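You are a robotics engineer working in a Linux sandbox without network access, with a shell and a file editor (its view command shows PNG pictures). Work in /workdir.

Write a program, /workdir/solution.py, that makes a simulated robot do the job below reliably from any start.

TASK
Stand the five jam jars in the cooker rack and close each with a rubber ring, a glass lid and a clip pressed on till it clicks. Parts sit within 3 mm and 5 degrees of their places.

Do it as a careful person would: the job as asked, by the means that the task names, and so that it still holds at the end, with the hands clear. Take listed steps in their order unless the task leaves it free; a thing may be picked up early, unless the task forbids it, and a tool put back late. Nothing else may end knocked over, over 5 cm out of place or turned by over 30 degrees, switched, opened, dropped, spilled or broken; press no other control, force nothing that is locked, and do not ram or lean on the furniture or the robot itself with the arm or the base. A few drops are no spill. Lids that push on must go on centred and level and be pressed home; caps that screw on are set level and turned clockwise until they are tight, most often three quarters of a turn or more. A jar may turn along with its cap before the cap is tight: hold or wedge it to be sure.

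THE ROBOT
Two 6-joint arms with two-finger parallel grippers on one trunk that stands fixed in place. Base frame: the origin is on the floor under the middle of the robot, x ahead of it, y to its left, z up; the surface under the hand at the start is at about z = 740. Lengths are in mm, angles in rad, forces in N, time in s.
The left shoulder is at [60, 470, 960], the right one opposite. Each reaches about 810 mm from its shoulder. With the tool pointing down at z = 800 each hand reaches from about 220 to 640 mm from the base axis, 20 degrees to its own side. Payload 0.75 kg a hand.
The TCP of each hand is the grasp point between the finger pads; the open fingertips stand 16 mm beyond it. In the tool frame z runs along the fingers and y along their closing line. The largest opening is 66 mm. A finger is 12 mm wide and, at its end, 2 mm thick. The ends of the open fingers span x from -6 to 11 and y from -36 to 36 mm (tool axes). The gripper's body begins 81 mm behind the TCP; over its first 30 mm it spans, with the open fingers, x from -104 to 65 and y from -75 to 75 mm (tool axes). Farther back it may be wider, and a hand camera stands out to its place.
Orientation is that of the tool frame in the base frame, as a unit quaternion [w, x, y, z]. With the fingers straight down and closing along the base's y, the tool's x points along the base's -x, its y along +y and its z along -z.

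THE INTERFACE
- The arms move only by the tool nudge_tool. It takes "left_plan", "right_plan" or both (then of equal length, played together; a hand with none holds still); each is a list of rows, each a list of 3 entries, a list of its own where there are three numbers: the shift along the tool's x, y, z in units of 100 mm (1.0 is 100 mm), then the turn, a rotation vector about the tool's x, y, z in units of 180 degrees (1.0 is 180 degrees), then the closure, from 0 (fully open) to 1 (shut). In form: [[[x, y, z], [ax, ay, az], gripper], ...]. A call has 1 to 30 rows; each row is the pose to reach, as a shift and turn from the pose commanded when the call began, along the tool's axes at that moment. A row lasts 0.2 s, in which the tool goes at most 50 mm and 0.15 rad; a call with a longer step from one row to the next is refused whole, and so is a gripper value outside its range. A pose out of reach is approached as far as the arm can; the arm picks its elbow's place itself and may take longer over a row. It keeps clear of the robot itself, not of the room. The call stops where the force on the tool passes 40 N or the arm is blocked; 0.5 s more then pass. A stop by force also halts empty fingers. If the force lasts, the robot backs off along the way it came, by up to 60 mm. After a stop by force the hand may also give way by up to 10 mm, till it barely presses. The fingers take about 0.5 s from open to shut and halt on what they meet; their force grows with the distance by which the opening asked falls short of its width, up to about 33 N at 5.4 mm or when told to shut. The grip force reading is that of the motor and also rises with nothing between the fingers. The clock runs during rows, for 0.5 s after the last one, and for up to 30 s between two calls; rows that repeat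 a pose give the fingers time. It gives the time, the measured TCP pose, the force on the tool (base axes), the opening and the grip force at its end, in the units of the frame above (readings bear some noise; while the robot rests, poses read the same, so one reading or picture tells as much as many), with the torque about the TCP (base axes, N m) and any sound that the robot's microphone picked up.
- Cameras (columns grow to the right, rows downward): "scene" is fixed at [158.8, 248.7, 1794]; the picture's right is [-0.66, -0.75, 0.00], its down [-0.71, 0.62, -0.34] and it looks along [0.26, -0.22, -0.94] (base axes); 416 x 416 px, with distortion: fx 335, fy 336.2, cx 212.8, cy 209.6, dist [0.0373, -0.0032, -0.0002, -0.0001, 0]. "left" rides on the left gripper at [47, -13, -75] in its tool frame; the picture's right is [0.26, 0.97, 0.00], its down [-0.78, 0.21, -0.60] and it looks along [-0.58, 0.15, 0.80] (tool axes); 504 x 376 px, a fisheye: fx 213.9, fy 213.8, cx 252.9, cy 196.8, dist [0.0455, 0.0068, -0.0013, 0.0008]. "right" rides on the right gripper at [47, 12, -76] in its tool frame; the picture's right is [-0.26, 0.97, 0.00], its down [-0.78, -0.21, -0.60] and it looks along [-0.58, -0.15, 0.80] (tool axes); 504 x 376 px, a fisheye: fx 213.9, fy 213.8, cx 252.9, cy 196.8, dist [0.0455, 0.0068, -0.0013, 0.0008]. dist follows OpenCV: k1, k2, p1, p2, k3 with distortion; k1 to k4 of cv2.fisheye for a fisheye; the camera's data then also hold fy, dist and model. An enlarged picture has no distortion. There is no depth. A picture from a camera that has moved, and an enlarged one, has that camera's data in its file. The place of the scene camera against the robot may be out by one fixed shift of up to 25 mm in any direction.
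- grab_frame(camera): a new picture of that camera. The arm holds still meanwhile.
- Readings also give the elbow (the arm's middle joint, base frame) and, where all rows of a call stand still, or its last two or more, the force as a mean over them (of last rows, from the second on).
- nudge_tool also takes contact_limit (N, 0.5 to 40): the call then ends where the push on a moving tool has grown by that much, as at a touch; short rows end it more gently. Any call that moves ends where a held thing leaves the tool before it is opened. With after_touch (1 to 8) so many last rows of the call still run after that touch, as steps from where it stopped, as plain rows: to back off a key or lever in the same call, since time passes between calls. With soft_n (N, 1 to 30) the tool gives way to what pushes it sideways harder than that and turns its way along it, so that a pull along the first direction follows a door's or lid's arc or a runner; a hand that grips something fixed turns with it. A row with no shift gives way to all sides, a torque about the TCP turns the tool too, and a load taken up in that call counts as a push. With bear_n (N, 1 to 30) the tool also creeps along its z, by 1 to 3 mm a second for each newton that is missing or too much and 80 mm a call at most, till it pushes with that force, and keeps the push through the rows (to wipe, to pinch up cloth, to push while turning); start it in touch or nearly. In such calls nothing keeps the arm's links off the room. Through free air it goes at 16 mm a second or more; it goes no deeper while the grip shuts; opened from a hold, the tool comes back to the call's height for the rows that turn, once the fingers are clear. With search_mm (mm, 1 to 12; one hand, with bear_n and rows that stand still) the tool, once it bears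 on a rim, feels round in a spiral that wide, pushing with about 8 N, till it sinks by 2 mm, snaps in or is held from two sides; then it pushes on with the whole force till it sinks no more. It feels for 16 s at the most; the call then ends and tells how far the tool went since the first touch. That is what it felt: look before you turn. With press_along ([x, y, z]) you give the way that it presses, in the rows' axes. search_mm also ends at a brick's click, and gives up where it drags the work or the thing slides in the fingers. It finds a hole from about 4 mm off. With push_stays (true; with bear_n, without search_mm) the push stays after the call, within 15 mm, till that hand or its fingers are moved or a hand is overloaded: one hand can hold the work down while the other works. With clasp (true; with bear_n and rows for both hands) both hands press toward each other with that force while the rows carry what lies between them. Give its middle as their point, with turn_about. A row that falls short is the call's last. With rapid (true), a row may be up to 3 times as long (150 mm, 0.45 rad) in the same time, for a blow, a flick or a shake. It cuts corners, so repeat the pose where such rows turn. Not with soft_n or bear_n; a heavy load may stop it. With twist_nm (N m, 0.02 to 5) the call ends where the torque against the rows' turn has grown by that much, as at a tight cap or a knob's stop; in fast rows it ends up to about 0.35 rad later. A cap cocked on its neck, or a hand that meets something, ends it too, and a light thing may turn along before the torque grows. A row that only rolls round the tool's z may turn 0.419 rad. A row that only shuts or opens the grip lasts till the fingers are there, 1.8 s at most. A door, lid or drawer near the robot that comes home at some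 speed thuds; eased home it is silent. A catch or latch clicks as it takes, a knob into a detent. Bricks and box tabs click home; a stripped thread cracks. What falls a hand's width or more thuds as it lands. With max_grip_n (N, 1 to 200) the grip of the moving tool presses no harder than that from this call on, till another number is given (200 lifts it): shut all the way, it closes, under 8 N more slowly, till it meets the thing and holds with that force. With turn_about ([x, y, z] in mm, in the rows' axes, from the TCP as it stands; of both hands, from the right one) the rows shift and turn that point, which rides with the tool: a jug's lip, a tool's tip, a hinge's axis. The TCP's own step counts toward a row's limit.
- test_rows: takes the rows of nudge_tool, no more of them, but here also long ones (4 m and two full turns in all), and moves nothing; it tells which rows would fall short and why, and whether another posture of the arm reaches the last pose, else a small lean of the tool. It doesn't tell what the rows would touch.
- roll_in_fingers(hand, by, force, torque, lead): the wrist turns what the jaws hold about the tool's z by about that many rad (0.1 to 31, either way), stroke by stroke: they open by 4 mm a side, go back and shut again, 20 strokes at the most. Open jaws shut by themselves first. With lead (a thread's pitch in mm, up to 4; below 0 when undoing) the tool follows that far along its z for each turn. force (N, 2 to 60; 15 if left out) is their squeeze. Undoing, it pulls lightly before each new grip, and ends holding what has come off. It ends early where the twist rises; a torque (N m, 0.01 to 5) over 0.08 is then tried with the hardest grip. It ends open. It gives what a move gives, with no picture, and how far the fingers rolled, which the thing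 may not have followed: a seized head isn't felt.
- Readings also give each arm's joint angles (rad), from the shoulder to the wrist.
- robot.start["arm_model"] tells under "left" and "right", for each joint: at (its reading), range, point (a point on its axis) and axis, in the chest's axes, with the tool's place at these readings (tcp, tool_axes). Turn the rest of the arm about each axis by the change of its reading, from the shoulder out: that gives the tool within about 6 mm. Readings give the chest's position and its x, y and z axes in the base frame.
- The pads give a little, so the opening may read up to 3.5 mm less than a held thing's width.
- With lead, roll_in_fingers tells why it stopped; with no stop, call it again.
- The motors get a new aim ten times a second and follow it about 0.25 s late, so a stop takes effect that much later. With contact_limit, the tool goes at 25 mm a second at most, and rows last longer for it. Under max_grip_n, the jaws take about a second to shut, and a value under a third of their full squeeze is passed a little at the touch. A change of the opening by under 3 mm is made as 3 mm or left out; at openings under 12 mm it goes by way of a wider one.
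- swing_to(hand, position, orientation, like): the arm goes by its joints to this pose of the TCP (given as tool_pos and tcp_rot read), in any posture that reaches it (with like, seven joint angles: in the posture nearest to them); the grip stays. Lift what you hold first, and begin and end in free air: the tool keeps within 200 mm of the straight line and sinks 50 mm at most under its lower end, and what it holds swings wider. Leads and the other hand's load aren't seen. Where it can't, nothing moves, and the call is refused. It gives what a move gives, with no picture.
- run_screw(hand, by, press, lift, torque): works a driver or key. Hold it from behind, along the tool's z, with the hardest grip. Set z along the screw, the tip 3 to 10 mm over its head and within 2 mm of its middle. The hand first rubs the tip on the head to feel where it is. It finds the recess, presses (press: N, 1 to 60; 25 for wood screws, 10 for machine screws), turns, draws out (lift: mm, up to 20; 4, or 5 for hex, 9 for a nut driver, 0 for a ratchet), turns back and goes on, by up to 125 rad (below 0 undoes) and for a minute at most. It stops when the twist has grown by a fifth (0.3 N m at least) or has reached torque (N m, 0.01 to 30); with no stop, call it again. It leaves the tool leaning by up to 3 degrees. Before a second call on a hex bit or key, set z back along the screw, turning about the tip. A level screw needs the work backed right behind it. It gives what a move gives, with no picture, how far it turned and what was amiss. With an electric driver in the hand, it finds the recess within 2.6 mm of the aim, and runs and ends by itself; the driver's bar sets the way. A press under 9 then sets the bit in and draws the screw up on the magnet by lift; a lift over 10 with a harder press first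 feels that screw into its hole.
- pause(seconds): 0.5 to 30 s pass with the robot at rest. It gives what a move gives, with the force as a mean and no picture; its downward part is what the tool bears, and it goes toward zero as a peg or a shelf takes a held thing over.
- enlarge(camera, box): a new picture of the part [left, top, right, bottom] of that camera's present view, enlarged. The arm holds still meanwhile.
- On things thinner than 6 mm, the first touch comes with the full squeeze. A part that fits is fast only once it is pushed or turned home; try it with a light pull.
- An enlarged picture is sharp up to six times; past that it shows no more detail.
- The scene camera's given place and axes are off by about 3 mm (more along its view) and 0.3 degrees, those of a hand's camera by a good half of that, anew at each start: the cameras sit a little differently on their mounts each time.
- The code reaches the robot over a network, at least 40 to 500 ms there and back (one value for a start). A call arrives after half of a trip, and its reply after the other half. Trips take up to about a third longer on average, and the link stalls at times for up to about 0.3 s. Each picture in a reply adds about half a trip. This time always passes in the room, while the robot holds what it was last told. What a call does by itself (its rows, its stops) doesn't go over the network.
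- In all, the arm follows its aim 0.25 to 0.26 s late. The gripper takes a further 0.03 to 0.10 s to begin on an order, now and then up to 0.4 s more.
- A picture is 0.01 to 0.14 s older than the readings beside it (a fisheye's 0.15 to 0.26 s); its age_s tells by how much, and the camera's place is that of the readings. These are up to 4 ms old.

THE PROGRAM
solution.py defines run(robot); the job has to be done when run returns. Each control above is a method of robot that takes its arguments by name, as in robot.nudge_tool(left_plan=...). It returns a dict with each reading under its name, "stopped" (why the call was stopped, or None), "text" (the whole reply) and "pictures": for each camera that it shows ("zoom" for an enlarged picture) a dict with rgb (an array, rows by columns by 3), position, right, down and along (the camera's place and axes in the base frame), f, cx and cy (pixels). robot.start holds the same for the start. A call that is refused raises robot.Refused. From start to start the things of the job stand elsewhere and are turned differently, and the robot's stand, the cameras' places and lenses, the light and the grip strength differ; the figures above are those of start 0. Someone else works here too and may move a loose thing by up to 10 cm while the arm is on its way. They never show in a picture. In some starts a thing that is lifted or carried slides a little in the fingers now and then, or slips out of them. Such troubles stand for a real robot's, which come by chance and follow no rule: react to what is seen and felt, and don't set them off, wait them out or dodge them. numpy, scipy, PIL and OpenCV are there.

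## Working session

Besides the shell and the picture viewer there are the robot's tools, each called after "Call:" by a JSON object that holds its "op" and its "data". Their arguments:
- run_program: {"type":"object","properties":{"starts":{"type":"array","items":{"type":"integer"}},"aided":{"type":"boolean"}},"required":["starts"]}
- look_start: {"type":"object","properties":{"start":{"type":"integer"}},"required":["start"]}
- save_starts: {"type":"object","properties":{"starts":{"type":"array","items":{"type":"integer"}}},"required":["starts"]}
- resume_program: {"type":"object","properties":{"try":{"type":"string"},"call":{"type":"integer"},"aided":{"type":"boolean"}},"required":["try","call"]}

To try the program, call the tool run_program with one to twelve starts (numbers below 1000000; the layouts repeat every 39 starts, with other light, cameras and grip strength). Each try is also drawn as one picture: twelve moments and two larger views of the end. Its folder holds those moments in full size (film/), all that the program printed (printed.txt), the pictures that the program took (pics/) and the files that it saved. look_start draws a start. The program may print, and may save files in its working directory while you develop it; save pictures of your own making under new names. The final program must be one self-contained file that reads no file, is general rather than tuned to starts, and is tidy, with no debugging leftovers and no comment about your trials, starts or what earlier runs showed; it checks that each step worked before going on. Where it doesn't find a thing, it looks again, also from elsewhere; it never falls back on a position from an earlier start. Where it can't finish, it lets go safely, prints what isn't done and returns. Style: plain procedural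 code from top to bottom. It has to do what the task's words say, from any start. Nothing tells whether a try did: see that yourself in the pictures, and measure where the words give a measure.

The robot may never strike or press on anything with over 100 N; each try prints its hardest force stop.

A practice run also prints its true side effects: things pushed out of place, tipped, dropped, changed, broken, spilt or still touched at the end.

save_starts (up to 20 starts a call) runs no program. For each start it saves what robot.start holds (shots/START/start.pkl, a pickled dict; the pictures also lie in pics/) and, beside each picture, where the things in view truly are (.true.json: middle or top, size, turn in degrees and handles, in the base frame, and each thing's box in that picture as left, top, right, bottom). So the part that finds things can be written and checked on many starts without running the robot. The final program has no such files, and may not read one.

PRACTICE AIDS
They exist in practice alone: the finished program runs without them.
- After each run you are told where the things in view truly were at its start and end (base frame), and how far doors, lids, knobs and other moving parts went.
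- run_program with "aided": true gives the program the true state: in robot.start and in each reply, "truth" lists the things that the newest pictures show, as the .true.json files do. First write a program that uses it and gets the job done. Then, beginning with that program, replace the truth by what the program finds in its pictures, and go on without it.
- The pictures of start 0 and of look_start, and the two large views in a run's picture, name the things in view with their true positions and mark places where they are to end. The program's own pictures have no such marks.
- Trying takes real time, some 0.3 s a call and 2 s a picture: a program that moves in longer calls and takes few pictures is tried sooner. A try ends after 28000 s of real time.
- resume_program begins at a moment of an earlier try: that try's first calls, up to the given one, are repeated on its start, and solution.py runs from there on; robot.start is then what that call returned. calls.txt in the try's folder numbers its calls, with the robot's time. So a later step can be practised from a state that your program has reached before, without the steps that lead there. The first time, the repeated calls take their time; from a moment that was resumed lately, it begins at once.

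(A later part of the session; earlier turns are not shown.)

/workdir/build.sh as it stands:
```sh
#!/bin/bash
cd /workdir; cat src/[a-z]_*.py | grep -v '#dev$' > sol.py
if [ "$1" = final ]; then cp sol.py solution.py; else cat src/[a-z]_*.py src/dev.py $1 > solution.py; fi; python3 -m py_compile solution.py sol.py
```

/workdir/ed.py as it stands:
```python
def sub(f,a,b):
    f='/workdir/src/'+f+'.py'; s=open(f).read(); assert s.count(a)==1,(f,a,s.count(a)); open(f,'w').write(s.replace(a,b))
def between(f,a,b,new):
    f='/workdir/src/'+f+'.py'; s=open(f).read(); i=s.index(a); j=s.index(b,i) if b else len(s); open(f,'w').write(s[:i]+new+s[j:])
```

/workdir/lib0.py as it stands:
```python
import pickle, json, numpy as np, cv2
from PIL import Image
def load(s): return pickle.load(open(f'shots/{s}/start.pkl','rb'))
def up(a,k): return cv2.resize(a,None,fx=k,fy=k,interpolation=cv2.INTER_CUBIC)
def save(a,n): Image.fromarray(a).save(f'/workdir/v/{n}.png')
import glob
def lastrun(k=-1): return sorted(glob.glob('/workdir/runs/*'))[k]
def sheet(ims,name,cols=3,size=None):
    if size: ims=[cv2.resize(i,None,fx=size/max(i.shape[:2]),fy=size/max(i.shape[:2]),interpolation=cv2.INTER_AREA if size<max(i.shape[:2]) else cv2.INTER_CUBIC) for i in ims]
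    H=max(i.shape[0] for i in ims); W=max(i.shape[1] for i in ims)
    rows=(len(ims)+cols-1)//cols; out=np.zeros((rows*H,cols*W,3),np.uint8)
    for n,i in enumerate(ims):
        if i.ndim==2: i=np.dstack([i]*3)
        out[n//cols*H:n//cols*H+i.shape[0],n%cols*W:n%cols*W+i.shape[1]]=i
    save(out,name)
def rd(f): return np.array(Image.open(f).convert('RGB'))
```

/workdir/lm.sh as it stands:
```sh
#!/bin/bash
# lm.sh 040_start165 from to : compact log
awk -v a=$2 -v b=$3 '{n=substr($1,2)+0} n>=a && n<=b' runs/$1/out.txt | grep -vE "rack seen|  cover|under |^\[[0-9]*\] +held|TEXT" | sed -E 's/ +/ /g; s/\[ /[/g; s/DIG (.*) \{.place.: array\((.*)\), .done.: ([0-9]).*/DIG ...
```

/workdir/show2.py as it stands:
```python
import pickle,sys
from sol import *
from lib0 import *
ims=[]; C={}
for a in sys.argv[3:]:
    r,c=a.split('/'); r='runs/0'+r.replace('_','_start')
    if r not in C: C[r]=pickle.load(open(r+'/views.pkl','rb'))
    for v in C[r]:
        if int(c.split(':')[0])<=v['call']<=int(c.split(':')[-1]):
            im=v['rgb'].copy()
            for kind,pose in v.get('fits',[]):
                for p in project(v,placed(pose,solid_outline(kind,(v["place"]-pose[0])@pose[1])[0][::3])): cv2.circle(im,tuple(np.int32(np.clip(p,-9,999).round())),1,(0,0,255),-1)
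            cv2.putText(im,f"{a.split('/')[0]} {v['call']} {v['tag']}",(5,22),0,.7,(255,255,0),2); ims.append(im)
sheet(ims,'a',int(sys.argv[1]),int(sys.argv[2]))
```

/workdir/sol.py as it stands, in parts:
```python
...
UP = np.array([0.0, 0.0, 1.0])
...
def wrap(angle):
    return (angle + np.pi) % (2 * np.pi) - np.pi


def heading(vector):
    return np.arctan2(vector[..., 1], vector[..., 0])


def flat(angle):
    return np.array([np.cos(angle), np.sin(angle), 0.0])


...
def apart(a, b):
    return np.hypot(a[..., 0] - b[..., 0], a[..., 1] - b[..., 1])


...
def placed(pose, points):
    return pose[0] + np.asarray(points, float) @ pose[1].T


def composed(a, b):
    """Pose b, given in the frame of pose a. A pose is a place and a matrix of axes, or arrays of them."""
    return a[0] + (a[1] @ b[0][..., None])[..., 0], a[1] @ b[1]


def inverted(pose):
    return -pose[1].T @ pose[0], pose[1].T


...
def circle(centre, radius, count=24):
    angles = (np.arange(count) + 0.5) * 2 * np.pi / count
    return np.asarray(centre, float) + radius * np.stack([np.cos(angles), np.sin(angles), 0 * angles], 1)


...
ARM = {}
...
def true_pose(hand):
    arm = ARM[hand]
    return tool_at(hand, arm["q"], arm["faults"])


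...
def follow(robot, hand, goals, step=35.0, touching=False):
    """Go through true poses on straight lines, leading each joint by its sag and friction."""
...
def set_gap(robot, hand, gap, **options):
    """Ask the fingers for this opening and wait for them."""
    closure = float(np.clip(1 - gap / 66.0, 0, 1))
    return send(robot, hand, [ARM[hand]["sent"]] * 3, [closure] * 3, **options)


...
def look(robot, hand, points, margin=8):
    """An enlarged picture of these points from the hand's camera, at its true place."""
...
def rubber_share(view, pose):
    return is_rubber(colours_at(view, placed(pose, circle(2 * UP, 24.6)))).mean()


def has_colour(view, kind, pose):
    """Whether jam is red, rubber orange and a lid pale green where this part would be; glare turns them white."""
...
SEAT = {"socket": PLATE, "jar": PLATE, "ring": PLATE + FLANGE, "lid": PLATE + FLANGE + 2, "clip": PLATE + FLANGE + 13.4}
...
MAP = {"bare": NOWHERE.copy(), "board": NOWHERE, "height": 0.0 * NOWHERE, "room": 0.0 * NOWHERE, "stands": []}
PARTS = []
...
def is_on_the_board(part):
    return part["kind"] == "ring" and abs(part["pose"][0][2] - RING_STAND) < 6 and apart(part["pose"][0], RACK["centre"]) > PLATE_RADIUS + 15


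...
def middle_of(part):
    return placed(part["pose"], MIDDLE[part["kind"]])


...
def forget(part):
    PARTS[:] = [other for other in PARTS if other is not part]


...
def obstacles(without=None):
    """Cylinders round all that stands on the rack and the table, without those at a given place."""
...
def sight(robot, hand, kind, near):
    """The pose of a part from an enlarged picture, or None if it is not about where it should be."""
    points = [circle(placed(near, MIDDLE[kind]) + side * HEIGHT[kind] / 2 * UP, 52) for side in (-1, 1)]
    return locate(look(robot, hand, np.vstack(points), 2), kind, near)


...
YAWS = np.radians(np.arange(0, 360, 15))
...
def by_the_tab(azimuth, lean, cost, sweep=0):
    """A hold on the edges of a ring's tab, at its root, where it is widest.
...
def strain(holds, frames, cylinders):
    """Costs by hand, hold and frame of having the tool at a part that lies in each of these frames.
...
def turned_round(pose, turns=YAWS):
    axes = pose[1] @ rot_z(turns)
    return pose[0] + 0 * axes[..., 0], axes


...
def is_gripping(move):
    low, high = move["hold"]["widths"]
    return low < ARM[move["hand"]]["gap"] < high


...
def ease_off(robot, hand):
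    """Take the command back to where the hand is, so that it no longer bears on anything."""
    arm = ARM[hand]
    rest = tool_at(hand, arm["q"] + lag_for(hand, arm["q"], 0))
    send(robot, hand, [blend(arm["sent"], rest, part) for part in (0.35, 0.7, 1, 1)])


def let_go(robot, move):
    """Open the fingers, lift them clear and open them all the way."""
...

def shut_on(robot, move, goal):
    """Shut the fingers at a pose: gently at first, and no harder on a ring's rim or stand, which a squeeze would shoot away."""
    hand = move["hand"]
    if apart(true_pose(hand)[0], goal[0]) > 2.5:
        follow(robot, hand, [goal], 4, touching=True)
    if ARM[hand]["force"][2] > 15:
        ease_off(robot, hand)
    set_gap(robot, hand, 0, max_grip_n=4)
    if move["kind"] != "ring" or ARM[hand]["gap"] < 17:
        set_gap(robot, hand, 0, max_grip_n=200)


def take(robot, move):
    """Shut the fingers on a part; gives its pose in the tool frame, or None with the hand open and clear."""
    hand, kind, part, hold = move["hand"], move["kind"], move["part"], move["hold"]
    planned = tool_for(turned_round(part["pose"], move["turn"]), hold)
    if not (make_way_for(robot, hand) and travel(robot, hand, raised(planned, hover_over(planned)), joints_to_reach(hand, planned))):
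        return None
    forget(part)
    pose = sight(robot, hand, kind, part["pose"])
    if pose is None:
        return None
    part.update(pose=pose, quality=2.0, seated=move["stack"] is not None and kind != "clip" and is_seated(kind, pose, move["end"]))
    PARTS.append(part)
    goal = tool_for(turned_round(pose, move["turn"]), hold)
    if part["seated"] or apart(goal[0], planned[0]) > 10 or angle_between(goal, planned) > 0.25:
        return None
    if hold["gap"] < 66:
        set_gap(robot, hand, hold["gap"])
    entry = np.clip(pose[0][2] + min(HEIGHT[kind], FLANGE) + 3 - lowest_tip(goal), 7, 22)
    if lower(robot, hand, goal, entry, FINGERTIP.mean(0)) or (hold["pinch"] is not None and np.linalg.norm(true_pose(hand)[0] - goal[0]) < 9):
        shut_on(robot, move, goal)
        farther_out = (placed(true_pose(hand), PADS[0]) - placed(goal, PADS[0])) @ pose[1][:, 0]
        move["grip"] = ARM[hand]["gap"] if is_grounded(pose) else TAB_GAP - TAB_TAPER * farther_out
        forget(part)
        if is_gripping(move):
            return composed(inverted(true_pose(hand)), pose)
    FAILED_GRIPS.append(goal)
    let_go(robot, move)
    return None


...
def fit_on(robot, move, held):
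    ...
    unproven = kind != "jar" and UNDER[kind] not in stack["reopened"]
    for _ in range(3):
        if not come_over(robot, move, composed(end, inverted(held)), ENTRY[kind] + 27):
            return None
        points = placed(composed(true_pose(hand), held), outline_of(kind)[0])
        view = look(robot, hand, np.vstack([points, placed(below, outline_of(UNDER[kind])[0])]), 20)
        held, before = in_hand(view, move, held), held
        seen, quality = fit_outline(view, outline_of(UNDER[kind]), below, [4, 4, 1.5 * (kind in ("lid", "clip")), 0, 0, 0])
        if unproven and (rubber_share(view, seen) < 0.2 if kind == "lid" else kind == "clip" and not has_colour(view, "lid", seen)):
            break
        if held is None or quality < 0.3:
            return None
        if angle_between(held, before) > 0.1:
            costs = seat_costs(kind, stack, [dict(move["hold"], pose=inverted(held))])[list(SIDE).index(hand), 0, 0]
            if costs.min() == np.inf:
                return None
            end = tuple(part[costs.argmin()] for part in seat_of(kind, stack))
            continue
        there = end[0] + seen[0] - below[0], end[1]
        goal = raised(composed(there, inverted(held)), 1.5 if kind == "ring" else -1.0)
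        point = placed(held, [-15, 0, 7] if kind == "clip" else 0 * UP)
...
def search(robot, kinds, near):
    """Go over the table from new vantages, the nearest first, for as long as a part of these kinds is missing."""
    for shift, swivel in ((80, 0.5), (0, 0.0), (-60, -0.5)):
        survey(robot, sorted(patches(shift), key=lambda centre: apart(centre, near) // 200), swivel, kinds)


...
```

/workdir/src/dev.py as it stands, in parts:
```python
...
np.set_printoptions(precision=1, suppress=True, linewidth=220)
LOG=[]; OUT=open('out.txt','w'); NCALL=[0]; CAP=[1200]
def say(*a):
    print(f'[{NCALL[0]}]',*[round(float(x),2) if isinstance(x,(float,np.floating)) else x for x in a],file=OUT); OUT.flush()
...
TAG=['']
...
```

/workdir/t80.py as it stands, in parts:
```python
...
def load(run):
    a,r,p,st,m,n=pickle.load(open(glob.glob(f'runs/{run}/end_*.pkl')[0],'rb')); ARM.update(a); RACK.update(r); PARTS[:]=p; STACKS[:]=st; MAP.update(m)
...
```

View /workdir/v/a.png

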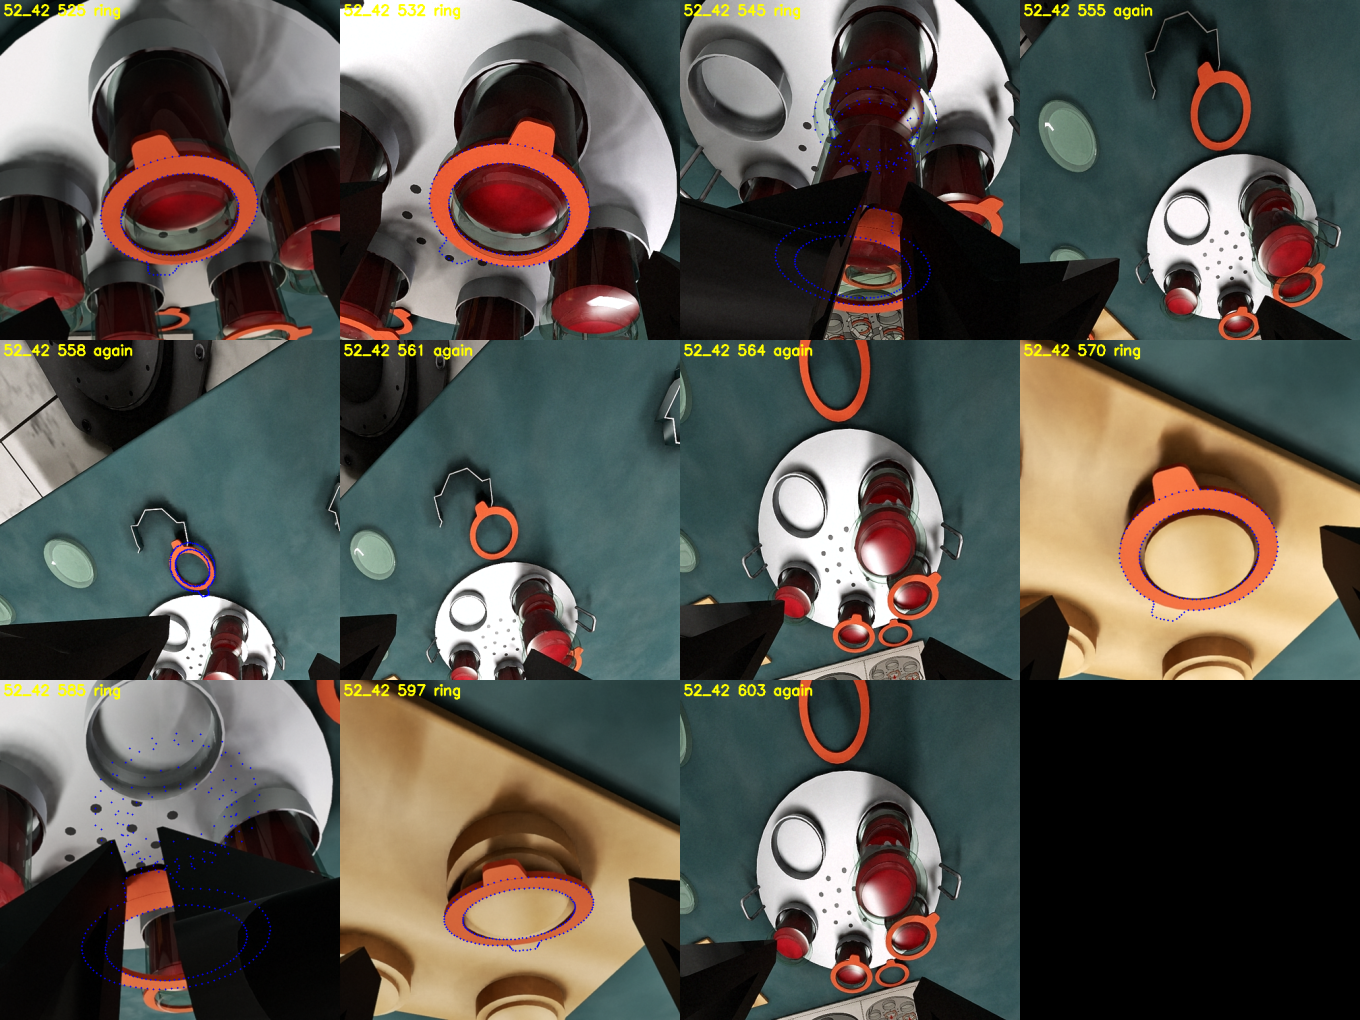

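```bash
cd /workdir && cat > t89.py <<'E'
import glob,re,sys,pickle,numpy as np
np.set_printoptions(precision=1,suppress=True,linewidth=200)
def nums(s): return [float(x) for x in re.findall(r'-?\d+\.?\d*',s)]
for pat in sys.argv[1:]:
    rows=[]; und={}
    for d in sorted(glob.glob(f'runs/{pat}_start*')):
        mv=None
        for l in open(d+'/out.txt'):
            if 'MOVE ' in l and 'NO MOVE' not in l and 'BOARD' not in l: t=l.split(); mv=(t[2],t[3],int(t[4]),int(t[5]),nums(l.split('[')[2].split(']')[0]))
            if 'grip ring' in l and mv and mv[3]==32:
                n=nums(l); rows.append((mv[4][2],mv[2],n[1],*n[2:5],d[5:],n[0]))
            m=re.search(r'under (\w+) ([\d.]+)',l)
            if m: und.setdefault(m[1],[]).append(float(m[2]))
    for name,lo,hi in (('jar',800,830),('stand',755,770)):
        z=np.array([r[5] for r in rows if lo<r[0]<hi]); print(pat,name,len(z),'z pct',np.percentile(z,[0,2,10,50,90,100]),'<-3:',(z<-3).sum(), 'gap',np.percentile([r[2] for r in rows if lo<r[0]<hi],[2,10,50,90]))
    print([ (r[6],r[7],r[1],r[2],r[5]) for r in rows if r[0]>800 and r[5]<-2.5])
    print({k:(len(v),np.percentile(v,[0,1,5,50]).round(2).tolist()) for k,v in und.items()})
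E
python3 t89.py '04[2-6]' 052
```

```text
04[2-6] jar 80 z pct [-4.2 -3.3 -2.   0.   1.3  3.1] <-3: 3 gap [ 0.  10.5 11.8 12.3]
04[2-6] stand 187 z pct [-3.5 -2.  -1.2 -0.1  0.9  3.8] <-3: 1 gap [ 7.7 12.  12.4 12.5]
[('044_start174', 1320.0, 32, 10.5, -3.0), ('044_start174', 2008.0, 32, 0.0, -3.6), ('045_start276', 1429.0, 20, 10.8, -4.2), ('045_start278', 1331.0, 20, 11.7, -2.8), ('045_start285', 786.0, 43, 0.0, -3.1)]
{'socket': (260, [0.49, 0.54, 0.61, 0.72]), 'jar': (253, [0.52, 0.56, 0.61, 0.79]), 'ring': (142, [0.38, 0.44, 0.51, 0.76]), 'lid': (100, [0.56, 0.59, 0.63, 0.82])}
052 jar 19 z pct [-5.  -4.9 -4.4 -2.9 -1.   0. ] <-3: 8 gap [10.5 11.1 11.4 12.1]
052 stand 45 z pct [-3.7 -2.7 -2.3 -0.5  1.2  1.8] <-3: 1 gap [ 0.  11.4 12.2 12.5]
[('052_start101', 344.0, 20, 11.2, -3.3), ('052_start140', 422.0, 20, 11.2, -3.5), ('052_start179', 406.0, 20, 10.8, -4.6), ('052_start179', 527.0, 20, 11.6, -3.1), ('052_start42', 326.0, 20, 11.4, -3.5), ('052_start42', 391.0, 20, 11.4, -4.3), ('052_start42', 452.0, 32, 10.3, -3.0), ('052_start42', 539.0, 20, 11.8, -4.3), ('052_start48', 347.0, 20, 11.4, -5.0), ('052_start51', 328.0, 20, 11.2, -2.9)]
{'socket': (41, [0.63, 0.64, 0.65, 0.73]), 'jar': (69, [0.21, 0.22, 0.24, 0.82]), 'ring': (39, [0.51, 0.52, 0.64, 0.85]), 'lid': (35, [0.59, 0.62, 0.69, 0.87])}
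```

```bash
cd /workdir && for x in "101 425 494" "140 455 499" "179 595 640" "45 250 290"; do set -- $x; echo "== $1"; ./lm.sh 052_start$1 $2 $3 140; done
```

```text
== 101
[427] sight ring 1.05 [-0.5 0.4 1.3] deg [0. 0. 0.]
[435] gentle 13.3
[436] grip ring 12.2 miss [1.1 0.5 1.7] F [-1.9 -1.4 1.8] 13.4
[448] down False miss [2. 0.9 5. ] F [0.5 0. 4. ] 12.2
[459] down True miss [-0.9 -0.3 -0. ] F [0.6 2.5 2. ] 12.2
[463] sight ring 1.05 [-0.7 -1.3 0.3] deg [0. 0. 0.]
[463] MOVE ring right 43 32 3.21 [640.3 -68.5 760. ] -> [413. 171.2 808. ] seat
[468] sight ring 1.05 [-0.7 0.8 0.8] deg [0. 0. 0.]
[475] gentle 0.0
[476] grip ring 0.0 miss [1.9 1.5 1.1] F [-1.9 -1.6 1.4] 13.75
[476] NOT GRIPPED [1.9 1.5 1.1] F [-1.9 -1.6 1.4]
[483] stray 0.92 [656.9 -66.9 761. ]
[489] sight ring 1.02 [-0.4 -0.5 0.3] deg [0. 0. 0.]
[494] BOARD MOVED
== 140
[464] down True miss [-1. -1.3 -1.9] F [-7.5 -7.2 2.9] 12.1
[468] sight ring 1.04 [-1.2 -1.4 0.3] deg [0. 0. 0.]
[468] MOVE ring right 43 32 3.19 [639.9 -72.7 760. ] -> [410.9 166.6 808. ] seat
[473] sight ring 1.05 [-0.3 -0.2 1. ] deg [0. 0. 0.]
[480] STOP stopped in row 3 (right hand): the held thing left the tool; the commanded pose is now the measured one
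[480] gentle 0.0
[481] grip ring 0.0 miss [0.1 0.9 0.9] F [1.9 1.8 -0.3] 12.94
[481] NOT GRIPPED [0.1 0.9 0.9] F [1.9 1.8 -0.3]
[488] stray 0.93 [657.9 -76.7 762.7]
[494] sight ring 0.99 [-1.8 -2.3 1.5] deg [0. 0. 0.]
[499] BOARD MOVED
== 179
[595] down True miss [0. 0.1 0.7] F [-2.5 1.1 2.4] 54.5
[598] sight lid 0.95 [-0.4 0.1 0.2] deg [0. 0. 30.]
[598] MOVE lid right 43 66 2.34 [437.1 -271.9 740. ] -> [529.2 79.1 810. ] seat
[605] sight lid 0.91 [0.5 0. -0.3] deg [0. 0. 0.]
[610] gentle 0.0
[611] grip lid 0.0 miss [0.4 -0.4 -1.3] F [-0.4 -0.2 2.2] 0.0
[611] NOT GRIPPED [0.4 -0.4 -1.3] F [-0.4 -0.2 2.2]
[622] MOVE lid right 43 66 2.37 [355.5 -276.7 740. ] -> [529.2 79.1 810. ] seat
[628] sight lid 0.94 [0.3 0.1 -0. ] deg [0. 0. 0.]
[633] gentle 55.6
[634] grip lid 54.5 miss [2.1 0.6 -1.1] F [-2.1 -0.7 2.2] 54.5
== 45
[251] down True miss [0.7 -1. 1.6] F [0.7 -0.6 3.5] 55.1
[254] sight jar 0.8 [1.5 -0.7 -0.7] deg [0. 0. -60.]
[254] MOVE jar left 43 66 1.7 [715.3 346.5 740. ] -> [388.6 60.5 748. ] seat
[259] sight jar 0.88 [1.4 -1.4 -0.4] deg [0. 0. 0.]
[264] NOT GRIPPED [1.6 -0.1 5.5] F [-2.4 0.6 1.9]
[270] MOVE jar left 43 66 1.74 [716.7 345.1 739.6] -> [388.6 60.5 748. ] seat
[274] sight jar 0.88 [0.3 -0. -0.4] deg [0. 0. 0.]
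[280] gentle 55.6
[281] grip jar 55.1 miss [2.2 0.7 1.2] F [-2.3 0.4 1.8] 55.1
```

```bash
cd /workdir && cat > t90.py <<'E'
import glob,re,sys,pickle,numpy as np
np.set_printoptions(precision=1,suppress=True,linewidth=200)
def nums(s): return [float(x) for x in re.findall(r'-?\d+\.?\d*',s)]
for pat in sys.argv[1:]:
    rows=[]
    for d in sorted(glob.glob(f'runs/{pat}_start*')):
        mv=None; sz=0
        for l in open(d+'/out.txt'):
            if 'MOVE ' in l and 'NO MOVE' not in l and 'BOARD' not in l: t=l.split(); mv=(t[2],t[3],int(t[4]),int(t[5]),nums(l.split('[')[2].split(']')[0]))
            if 'SWEEP' in l: n=nums(l); mv=('ring','right',int(n[1]),40,n[3:6])
            if 'sight ring' in l: sz=nums(l)[4]
            if 'grip ring' in l and mv and mv[3]>=32:
                n=nums(l); rows.append(dict(z0=mv[4][2],lean=mv[2],gap=n[1],miss=np.array(n[2:5]),grip=n[8] if len(n)>8 else np.nan,where=f'{d[5:]}/{int(n[0])}',z=mv[4][2]+sz))
    for name,lo,hi in (('stand',759,761),('jar',806.5,809.5)):
        R=[r for r in rows if lo<r['z0']<hi]
        for lean in sorted({r['lean'] for r in R}):
            Q=[r for r in R if r['lean']==lean]; bad=[r for r in Q if not 8<r['gap']<15.5]
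            print(pat,name,'lean',lean,len(Q),'gap med',np.median([r['gap'] for r in Q]),'zmiss',np.median([r['miss'][2] for r in Q]),'bad',[(r['where'],r['gap'],round(r['miss'][2],1),round(r['z'],1),r['grip']) for r in bad])
E
python3 t90.py '04[0-6]' '05[12]'; cat lg.py; cat > t91.py <<'E'
# how the hand moves while the fingers shut
import glob,re,sys,pickle,numpy as np
np.set_printoptions(precision=1,suppress=True,linewidth=200)
for pat in sys.argv[1:]:
    out={}
    for d in sorted(glob.glob(f'runs/{pat}_start*')):
        L=pickle.load(open(d+'/log.pkl','rb')); idx={e['call']:k for k,e in enumerate(L)}
        txt=open(d+'/out.txt').read(); n=2 if 'gentle' in txt else 1
        for l in txt.split('\n'):
            m=re.match(r'\[(\d+)\] grip (\w+) ([\d.]+)',l)
            if m and int(m[1]) in idx and float(m[3])>.3:
                k=idx[int(m[1])]; h=L[k]['hands'][0]; p=[np.array(L[k-j]['rep'][h+'_tool_pos']) for j in range(n+1)]
                out.setdefault((m[2],'high' if p[0][2]>800 and m[2]=='ring' else ''),[]).append(np.r_[(p[0]-p[n])[2],np.hypot(*(p[0]-p[n])[:2]),(p[n-1]-p[n])[2]])
    for k,v in out.items(): v=np.array(v); print(pat,k,len(v),'dz',np.percentile(v[:,0],[2,10,50,90]),'dxy',np.percentile(v[:,1],[50,90]),'first dz',np.median(v[:,2]))
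E
python3 t91.py 046 052
```

```text
04[0-6] stand lean 8 53 gap med 12.4 zmiss -0.2 bad []
04[0-6] stand lean 20 132 gap med 12.5 zmiss -0.2 bad [('041_start169/314', 16.1, np.float64(0.3), 759.4, 13.74)]
04[0-6] stand lean 32 50 gap med 12.2 zmiss 0.35 bad [('042_start237/487', 0.0, np.float64(1.4), 760.9, 12.76), ('044_start159/574', 0.0, np.float64(3.8), 760.7, 13.05)]
04[0-6] stand lean 43 11 gap med 12.2 zmiss 0.0 bad [('040_start164/292', 0.0, np.float64(1.1), 759.4, 12.97), ('045_start285/815', 0.0, np.float64(1.5), 760.1, 12.55), ('046_start23/462', 0.0, np.float64(0.4), 760.8, 13.04)]
04[0-6] jar lean -12 2 gap med 11.850000000000001 zmiss 0.2 bad []
04[0-6] jar lean 0 5 gap med 12.2 zmiss -0.3 bad []
04[0-6] jar lean 8 1 gap med 12.2 zmiss -1.8 bad []
04[0-6] jar lean 20 75 gap med 11.6 zmiss -0.3 bad [('040_start164/1919', 0.0, np.float64(-0.1), 804.3, 12.68), ('041_start169/1813', 0.0, np.float64(-1.7), 805.2, 12.62), ('044_start173/1738', 0.0, np.float64(-0.1), 808.1, 12.77)]
04[0-6] jar lean 32 15 gap med 11.2 zmiss 0.0 bad [('044_start174/2008', 0.0, np.float64(-3.6), 808.3, 12.24), ('045_start291/915', 0.0, np.float64(1.9), 808.3, 14.38)]
04[0-6] jar lean 43 7 gap med 11.2 zmiss -0.6 bad [('045_start284/455', 0.0, np.float64(3.1), 812.3, 13.66), ('045_start285/786', 0.0, np.float64(-3.1), 808.5, 11.95)]
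04[0-6] jar lean 53 1 gap med 0.0 zmiss -1.6 bad [('041_start167/1070', 0.0, np.float64(-1.6), 811.2, 12.68)]
05[12] stand lean 20 23 gap med 12.4 zmiss -1.2 bad []
05[12] stand lean 32 24 gap med 12.05 zmiss -0.9 bad []
05[12] stand lean 43 23 gap med 11.9 zmiss -0.4 bad [('051_start62/180', 0.0, np.float64(-0.1), 760.0, 13.18), ('052_start101/476', 0.0, np.float64(1.1), 760.8, 13.75), ('052_start140/481', 0.0, np.float64(0.9), 761.0, 12.94)]
05[12] stand lean 53 4 gap med 12.2 zmiss -0.15000000000000002 bad []
05[12] jar lean 20 12 gap med 11.25 zmiss -3.4 bad []
05[12] jar lean 32 1 gap med 10.3 zmiss -3.0 bad []
import pickle,sys,numpy as np
np.set_printoptions(precision=1,suppress=True,linewidth=200)
for a in sys.argv[1:]:
    r,h,c=a.split('/'); lo,hi=map(int,c.split(':')); L=pickle.load(open('runs/0'+r.replace('_','_start')+'/log.pkl','rb')); h={'l':'left','r':'right'}[h]; print(a)
    for e in L:
        if lo<=e['call']<=hi: r=e['rep']; print(e['call'],e['n'][:5],np.array(r[h+'_tool_pos']),np.array(r[h+'_force']),r[h+'_finger_gap'],r['time'])
046 ('jar', '') 45 dz [-0.5 -0.4 -0.2  0.1] dxy [0.4 1. ] first dz -0.1999999999999318
046 ('ring', '') 43 dz [-0.7 -0.4 -0.2  0.2] dxy [0.8 1.2] first dz -0.1999999999999318
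046 ('ring', 'high') 10 dz [-1.3 -1.1 -0.3  0.2] dxy [0.8 1.9] first dz -0.30000000000001137
046 ('lid', '') 45 dz [-0.3 -0.2  0.   0.3] dxy [0.7 1.4] first dz 0.0
046 ('clip', '') 62 dz [-0.5 -0.3  0.   0.4] dxy [0.5 1.2] first dz 0.0
052 ('clip', '') 61 dz [-1.5 -0.7 -0.1  0.5] dxy [0.9 1.8] first dz -0.09999999999990905
052 ('jar', '') 43 dz [-2.3 -1.8 -0.8  0. ] dxy [0.9 1.6] first dz -0.7999999999999545
052 ('ring', '') 54 dz [-3.4 -2.2 -0.4  0.5] dxy [0.8 2. ] first dz -0.4500000000000455
052 ('ring', 'high') 19 dz [-4.4 -4.  -2.7 -1.5] dxy [1.5 3.2] first dz -2.7000000000000455
052 ('lid', '') 38 dz [-1.3 -1.  -0.   0.4] dxy [1.  2.2] first dz 0.0
```

```bash
cd /workdir && cp -r src src_old9 && python3 - <<'E'
from ed import *
between('f_job','def shut_on(','def take(','''def shut_on(robot, move, goal):
    """Shut the fingers at a pose. A squeeze on a ring's rim would shoot the light board away, so there they feel first."""
    hand = move["hand"]
    if apart(true_pose(hand)[0], goal[0]) > 2.5:
        follow(robot, hand, [goal], 4, touching=True)
    if ARM[hand]["force"][2] > 15:
        ease_off(robot, hand)
    if is_on_the_board(move["part"]):
        set_gap(robot, hand, 0, max_grip_n=4)
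        say("gentle", ARM[hand]["gap"])  #dev
        if ARM[hand]["gap"] > 17:
            return
    set_gap(robot, hand, 0, max_grip_n=200)


''')
sub('f_job','''        if is_gripping(move):
            return composed(inverted(true_pose(hand)), pose)
''','''        under_flange = kind == "ring" and hold["pinch"] is None and pose[0][2] > SEAT["ring"] - 5 and true_pose(hand)[0][2] < goal[0][2] - 2.7
        if is_gripping(move) and not under_flange:
            return composed(inverted(true_pose(hand)), pose)
''')
sub('f_job','''        if unproven and (rubber_share(view, seen) < 0.2 if kind == "lid" else kind == "clip" and not has_colour(view, "lid", seen)):
            say("GONE")  #dev
            break
        if held is None or quality < 0.3:
''','''        if quality < 0.3 or unproven and (rubber_share(view, seen) < 0.2 if kind == "lid" else kind == "clip" and not has_colour(view, "lid", seen)):
            say("GONE")  #dev
            break
        if held is None:
''')
sub('dev','CAP=[1200]','CAP=[2200]')
E
cat > exp/offs.py <<'E'
# test: which offsets make a steep grip lose the tab?
def fill_rack(robot):
    TAG[0]='ring'
    rings=[p for p in PARTS if p['kind']=='ring']
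    OFFS=[(0,2),(2.5,0),(0,-2),(-2,0)]
    k=int(robot.start['left_tool_pos'][0])%4
    for rnd in range(4):
        for j,part in enumerate(rings):
            dx,dz=OFFS[(k+j+rnd)%4]
            holds=[]
            for s in (0,15,-15,25):
                h=by_the_tab(np.pi,43,0,s); h['pose']=(h['pose'][0]+dx*flat(np.radians(s))+dz*UP,h['pose'][1]); holds.append(h)
            c=strain(holds,turned_round(part['pose'],YAWS[:1]),obstacles(middle_of(part)))[1,:,0]+[0,3,3,4]
            if not np.isfinite(c.min()) or part['pose'][1][2,2]<.99 or abs(part['pose'][0][2]-760)>2.5: say('skip',part['pose'][0]); continue
            f=c.argmin(); move=dict(hand='right',kind='ring',part=part,hold=holds[f],turn=0.,stack=None,end=part['pose'])
            say('OFFS',dx,dz,'sweep',(0,15,-15,25)[f],part['pose'][0],np.degrees(heading(part['pose'][1][:,0])))
            held=take(robot,move)
            if held is None and any(p is part for p in PARTS): say('replan'); held=take(robot,move)
            before=part['pose']
            if held is not None:
                if rnd==0: look(robot,'right',placed(before,circle(28*flat(0),22)),5)
                let_go(robot,move)
            forget(part)
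            pose=sight(robot,'right','ring',before)
            if pose is not None:
                say('RESULT',held is not None,'moved',pose[0]-before[0],'turned',np.degrees(wrap(heading(pose[1][:,0])-heading(before[1][:,0]))),'tilt',np.degrees(np.arccos(pose[1][2,2])))
                part['pose']=pose
            PARTS.append(part)
            MAP['stands']=[p['pose'][0] for p in rings]
CAP[0]=600
main=job
run0=run
def run(robot):
    import io,contextlib
    with contextlib.redirect_stdout(io.StringIO()): run0(robot)
E
./build.sh exp/offs.py
```

```text
(no output)
```

Call:
{"op": "run_program", "data": {"starts": [41,63,66,61]}}

```text
start 41: the program ran to its end; ended at 565 s after 407 calls; force stops 0; side effects: none; picture: runs/053_start41/film.png
truly, at the start (base frame, mm): cooker rack middle [516.0, 38.0, 761.0], turned -94.0 degrees; jam jar middle [330.0, 211.0, 773.0], turned 106.0 degrees; rubber ring middle [571.0, -211.0, 761.0], turned -71.0 degrees; glass lid middle [305.0, 40.0, 745.0], turned 139.0 degrees; jam jar middle [462.0, 489.0, 773.0], turned -172.0 degrees; rubber ring middle [571.0, -293.0, 761.0], turned -126.0 degrees; glass lid middle [388.0, -186.0, 745.0], turned 83.0 degrees; jam jar middle [560.0, 451.0, 773.0], turned 30.0 degrees; rubber ring middle [569.0, -382.0, 761.0], turned -86.0 degrees; glass lid middle [310.0, -388.0, 745.0], turned 131.0 degrees; jam jar middle [420.0, 290.0, 773.0], turned 50.0 degrees; rubber ring middle [493.0, -254.0, 761.0], turned -51.0 degrees; glass lid middle [301.0, -131.0, 745.0], turned 46.0 degrees; jam jar middle [571.0, 280.0, 773.0], turned -44.0 degrees; rubber ring middle [491.0, -337.0, 761.0], turned -106.0 degrees; glass lid middle [322.0, -292.0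, 745.0], turned 149.0 degrees
truly, at the end (base frame, mm): cooker rack middle [516.0, 38.0, 761.0], turned -94.0 degrees; jam jar middle [330.0, 211.0, 773.0], turned 106.0 degrees; rubber ring middle [625.0, -217.0, 761.0], turned -77.0 degrees; glass lid middle [305.0, 40.0, 745.0], turned 139.0 degrees; jam jar middle [462.0, 489.0, 773.0], turned -172.0 degrees; rubber ring middle [635.0, -302.0, 761.0], turned -117.0 degrees; glass lid middle [388.0, -186.0, 745.0], turned 83.0 degrees; jam jar middle [560.0, 451.0, 773.0], turned 30.0 degrees; rubber ring middle [646.0, -388.0, 761.0], turned -78.0 degrees; glass lid middle [310.0, -388.0, 745.0], turned 131.0 degrees; jam jar middle [420.0, 290.0, 773.0], turned 50.0 degrees; rubber ring middle [552.0, -274.0, 761.0], turned -21.0 degrees; glass lid middle [301.0, -131.0, 745.0], turned 46.0 degrees; jam jar middle [571.0, 280.0, 773.0], turned -44.0 degrees; rubber ring middle [566.0, -355.0, 761.0], turned -106.0 degrees; glass lid middle [322.0, -292.0, 745.0], turned 149.0 degrees

start 63: the program ran to its end; ended at 552 s after 392 calls; force stops 0; side effects: none; picture: runs/053_start63/film.png
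truly, at the start (base frame, mm): cooker rack middle [479.0, 26.0, 761.0], turned -180.0 degrees; jam jar middle [569.0, 473.0, 773.0], turned -31.0 degrees; rubber ring middle [554.0, -188.0, 761.0], turned -68.0 degrees; glass lid middle [353.0, -365.0, 745.0], turned -93.0 degrees; jam jar middle [683.0, 476.0, 773.0], turned 93.0 degrees; rubber ring middle [557.0, -270.0, 761.0], turned -123.0 degrees; glass lid middle [337.0, -250.0, 745.0], turned 134.0 degrees; jam jar middle [616.0, 239.0, 773.0], turned -79.0 degrees; rubber ring middle [559.0, -359.0, 761.0], turned -83.0 degrees; glass lid middle [656.0, -284.0, 745.0], turned -86.0 degrees; jam jar middle [314.0, 356.0, 773.0], turned 22.0 degrees; rubber ring middle [477.0, -235.0, 761.0], turned -48.0 degrees; glass lid middle [306.0, -153.0, 745.0], turned -176.0 degrees; jam jar middle [533.0, 249.0, 773.0], turned 92.0 degrees; rubber ring middle [479.0, -317.0, 761.0], turned -103.0 degrees; glass lid middle [384.0, -149.0, 745.0], turned -180.0 degrees
truly, at the end (base frame, mm): cooker rack middle [479.0, 26.0, 761.0], turned -180.0 degrees; jam jar middle [569.0, 473.0, 773.0], turned -31.0 degrees; rubber ring middle [610.0, -198.0, 761.0], turned -96.0 degrees; glass lid middle [353.0, -365.0, 745.0], turned -93.0 degrees; jam jar middle [683.0, 476.0, 773.0], turned 93.0 degrees; rubber ring middle [599.0, -283.0, 761.0], turned -142.0 degrees; glass lid middle [337.0, -250.0, 745.0], turned 134.0 degrees; jam jar middle [616.0, 239.0, 773.0], turned -79.0 degrees; rubber ring middle [587.0, -370.0, 761.0], turned -92.0 degrees; glass lid middle [664.0, -287.0, 745.0], turned -83.0 degrees; jam jar middle [314.0, 356.0, 773.0], turned 22.0 degrees; rubber ring middle [530.0, -236.0, 761.0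], turned -8.0 degrees; glass lid middle [306.0, -153.0, 745.0], turned -176.0 degrees; jam jar middle [533.0, 249.0, 773.0], turned 92.0 degrees; rubber ring middle [515.0, -299.0, 760.0], turned -108.0 degrees; glass lid middle [384.0, -149.0, 745.0], turned -180.0 degrees

start 66: the program ran to its end; ended at 594 s after 418 calls; force stops 0; side effects: none; picture: runs/053_start66/film.png
truly, at the start (base frame, mm): cooker rack middle [503.0, -30.0, 761.0], turned 7.0 degrees; jam jar middle [734.0, 393.0, 773.0], turned -34.0 degrees; rubber ring middle [589.0, -222.0, 761.0], turned -69.0 degrees; glass lid middle [307.0, -132.0, 745.0], turned 54.0 degrees; jam jar middle [319.0, 88.0, 773.0], turned -7.0 degrees; rubber ring middle [590.0, -305.0, 761.0], turned -124.0 degrees; glass lid middle [390.0, -328.0, 745.0], turned -113.0 degrees; jam jar middle [505.0, 248.0, 773.0], turned 92.0 degrees; rubber ring middle [591.0, -393.0, 761.0], turned -84.0 degrees; glass lid middle [302.0, -424.0, 745.0], turned -80.0 degrees; jam jar middle [672.0, 271.0, 773.0], turned 84.0 degrees; rubber ring middle [511.0, -268.0, 761.0], turned -49.0 degrees; glass lid middle [405.0, -224.0, 745.0], turned 58.0 degrees; jam jar middle [478.0, 330.0, 773.0], turned -26.0 degrees; rubber ring middle [511.0, -350.0, 761.0], turned -104.0 degrees; glass lid middle [389.0, -424.0, 745.0], turned -3.0 degrees
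truly, at the end (base frame, mm): cooker rack middle [503.0, -30.0, 761.0], turned 7.0 degrees; jam jar middle [734.0, 393.0, 773.0], turned -34.0 degrees; rubber ring middle [621.0, -221.0, 760.0], turned -119.0 degrees; glass lid middle [307.0, -132.0, 745.0], turned 54.0 degrees; jam jar middle [319.0, 88.0, 773.0], turned -7.0 degrees; rubber ring middle [615.0, -287.0, 760.0], turned -129.0 degrees; glass lid middle [390.0, -328.0, 745.0], turned -113.0 degrees; jam jar middle [505.0, 248.0, 773.0], turned 92.0 degrees; rubber ring middle [629.0, -373.0, 761.0], turned -62.0 degrees; glass lid middle [302.0, -424.0, 745.0], turned -80.0 degrees; jam jar middle [672.0, 271.0, 773.0], turned 84.0 degrees; rubber ring middle [553.0, -242.0, 761.0], turned -30.0 degrees; glass lid middle [405.0, -224.0, 745.0], turned 58.0 degrees; jam jar middle [478.0, 330.0, 773.0], turned -26.0 degrees; rubber ring middle [550.0, -327.0, 761.0], turned -107.0 degrees; glass lid middle [389.0, -424.0, 745.0], turned -3.0 degrees

start 61: the program ran to its end; ended at 725 s after 497 calls; force stops 0; side effects: none; picture: runs/053_start61/film.png
truly, at the start (base frame, mm): cooker rack middle [485.0, 21.0, 761.0], turned -8.0 degrees; jam jar middle [570.0, 328.0, 773.0], turned -67.0 degrees; rubber ring middle [592.0, -168.0, 761.0], turned -70.0 degrees; glass lid middle [426.0, -360.0, 745.0], turned 10.0 degrees; jam jar middle [720.0, 322.0, 773.0], turned 152.0 degrees; rubber ring middle [592.0, -251.0, 761.0], turned -125.0 degrees; glass lid middle [413.0, -209.0, 745.0], turned -18.0 degrees; jam jar middle [616.0, 213.0, 773.0], turned -48.0 degrees; rubber ring middle [592.0, -339.0, 761.0], turned -85.0 degrees; glass lid middle [681.0,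 -268.0, 745.0], turned 168.0 degrees; jam jar middle [603.0, 471.0, 773.0], turned -145.0 degrees; rubber ring middle [513.0, -213.0, 761.0], turned -50.0 degrees; glass lid middle [317.0, -217.0, 745.0], turned -160.0 degrees; jam jar middle [404.0, 370.0, 773.0], turned 92.0 degrees; rubber ring middle [513.0, -295.0, 761.0], turned -105.0 degrees; glass lid middle [324.0, -369.0, 745.0], turned 154.0 degrees
truly, at the end (base frame, mm): cooker rack middle [485.0, 21.0, 761.0], turned -8.0 degrees; jam jar middle [570.0, 328.0, 773.0], turned -67.0 degrees; rubber ring middle [647.0, -178.0, 761.0], turned -98.0 degrees; glass lid middle [426.0, -360.0, 745.0], turned 10.0 degrees; jam jar middle [720.0, 322.0, 773.0], turned 152.0 degrees; rubber ring middle [638.0, -262.0, 761.0], turned -131.0 degrees; glass lid middle [413.0, -209.0, 745.0], turned -18.0 degrees; jam jar middle [616.0, 213.0, 773.0], turned -48.0 degrees; rubber ring middle [618.0, -345.0, 761.0], turned -107.0 degrees; glass lid middle [700.0, -270.0, 745.0], turned 169.0 degrees; jam jar middle [603.0, 471.0, 773.0], turned -145.0 degrees; rubber ring middle [564.0, -216.0, 761.0], turned -28.0 degrees; glass lid middle [317.0, -217.0, 745.0], turned -160.0 degrees; jam jar middle [404.0, 370.0, 773.0], turned 92.0 degrees; rubber ring middle [554.0, -297.0, 761.0], turned -112.0 degrees; glass lid middle [324.0, -369.0, 745.0], turned 154.0 degrees
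```

```bash
cd /workdir && cat > t92.py <<'E'
import glob,re,sys,numpy as np
def nums(s): return [float(x) for x in re.findall(r'-?\d+\.?\d*',s)]
R=[]
for d in sorted(glob.glob(f'runs/{sys.argv[1]}_start*')):
    for l in open(d+'/out.txt'):
        n=nums(l)
        if 'OFFS' in l: R.append(dict(off=tuple(n[1:3]),at=f'{d[14:]}/{int(n[0])}'))
        elif not R: continue
        elif 'gentle' in l: R[-1]['g']=n[1]
        elif 'grip ring' in l: R[-1].update(gap=n[1],dz=n[4],out=round((12.88-n[8])/.4,1))
        elif 'RESULT' in l: R[-1].update(moved=round(float(np.hypot(*n[1:3])),1),tilt=n[-1])
for o in sorted({r['off'] for r in R}):
    Q=[r for r in R if r['off']==o]; G=[r for r in Q if 'gap' in r]
    print(o,len(Q),'gripped',sum(8<r['gap']<15.5 for r in G),'of',len(G),'gap',np.median([r['gap'] for r in G]),'moved',np.median([r['moved'] for r in G if 'moved' in r]))
    print('   ',' '.join(f"({r.get('g')},{r['gap']},dz{r['dz']},o{r['out']},m{r.get('moved')})" for r in G))
E
python3 t92.py 053; python3 show2.py 4 340 53_41/140:215 | tail -1
```

```text
(-2.0, 0.0) 17 gripped 14 of 17 gap 12.2 moved 3.9
    (13.3,12.2,dz0.2,o-0.6,m3.1) (13.3,12.2,dz-0.4,o-0.1,m2.6) (12.9,11.9,dz0.7,o-1.4,m5.0) (13.3,12.2,dz-0.5,o-0.7,m3.4) (13.0,12.2,dz0.0,o-0.6,m5.0) (13.3,12.2,dz-0.8,o0.2,m2.5) (13.3,12.2,dz0.1,o-1.0,m4.8) (13.0,11.4,dz-1.0,o-0.3,m3.5) (0.0,0.0,dz0.4,o-0.7,m18.7) (13.3,12.2,dz0.9,o0.2,m4.0) (13.5,12.4,dz0.5,o0.4,m2.8) (13.0,11.9,dz0.2,o-0.4,m4.8) (0.0,0.0,dz1.0,o0.8,m12.8) (0.0,0.0,dz-0.8,o-0.8,m21.2) (13.3,12.3,dz0.1,o-0.7,m3.5) (13.3,12.3,dz-0.1,o-1.1,m3.9) (13.3,12.3,dz-0.3,o-1.2,m3.9)
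(0.0, -2.0) 17 gripped 17 of 17 gap 11.7 moved 1.7
    (13.3,12.2,dz0.7,o-1.6,m1.9) (12.9,11.9,dz-0.1,o-1.3,m0.9) (12.2,11.2,dz-0.0,o-1.4,m1.8) (12.6,11.6,dz-0.3,o0.1,m0.9) (12.2,11.2,dz0.3,o-1.7,m3.5) (12.2,11.2,dz-1.0,o-0.0,m1.9) (12.5,11.2,dz-0.2,o0.8,m0.2) (12.5,11.4,dz-0.3,o-1.1,m1.7) (12.7,11.7,dz-1.0,o-0.4,m0.3) (13.1,12.2,dz-0.6,o-1.7,m1.8) (12.6,11.7,dz-0.5,o-1.6,m2.8) (13.1,12.2,dz0.1,o-1.0,m2.0) (12.2,11.5,dz-0.7,o-0.6,m1.5) (12.5,11.6,dz-0.0,o-1.0,m1.9) (13.5,12.3,dz0.4,o-1.1,m1.3) (12.9,12.0,dz-0.1,o-1.0,m1.0) (12.5,11.8,dz0.8,o-1.1,m1.1)
(0.0, 2.0) 15 gripped 4 of 15 gap 0.0 moved 5.6
    (0.0,0.0,dz0.1,o-1.0,m5.6) (0.0,0.0,dz1.2,o-2.0,m5.1) (0.0,0.0,dz0.1,o0.3,m14.3) (13.3,0.0,dz0.2,o-0.7,m12.5) (8.1,0.0,dz-0.2,o0.7,m21.1) (13.0,12.0,dz-0.7,o-0.6,m2.3) (13.3,12.2,dz0.1,o-0.3,m1.7) (0.0,0.0,dz0.2,o0.1,m5.3) (0.0,0.0,dz0.2,o-0.2,m13.0) (0.0,0.0,dz0.5,o0.5,m4.9) (13.0,12.1,dz-0.4,o-2.2,m3.9) (13.1,0.0,dz0.5,o-1.2,m30.8) (12.9,12.2,dz-1.0,o0.3,m0.9) (0.0,0.0,dz0.7,o-0.5,m18.9) (0.0,0.0,dz-0.8,o0.4,m10.4)
(2.5, 0.0) 14 gripped 13 of 13 gap 11.6 moved 0.8
    (12.9,11.9,dz0.3,o-0.4,m0.2) (12.6,11.6,dz-0.1,o-0.6,m0.4) (13.3,11.9,dz0.9,o-1.4,m0.2) (10.1,9.1,dz-0.2,o-0.7,m6.4) (12.7,11.7,dz-0.4,o-0.2,m1.4) (11.4,10.7,dz-1.8,o0.6,m0.7) (12.2,11.2,dz-1.0,o-0.5,m0.4) (12.2,11.2,dz-0.3,o-2.3,m3.1) (11.9,11.0,dz-1.4,o-0.5,m0.9) (13.3,12.2,dz0.3,o-1.8,m2.0) (12.2,11.0,dz0.5,o-1.4,m2.7) (12.5,11.6,dz-0.4,o-0.6,m0.4) (12.9,11.8,dz0.7,o-1.2,m0.8)
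```

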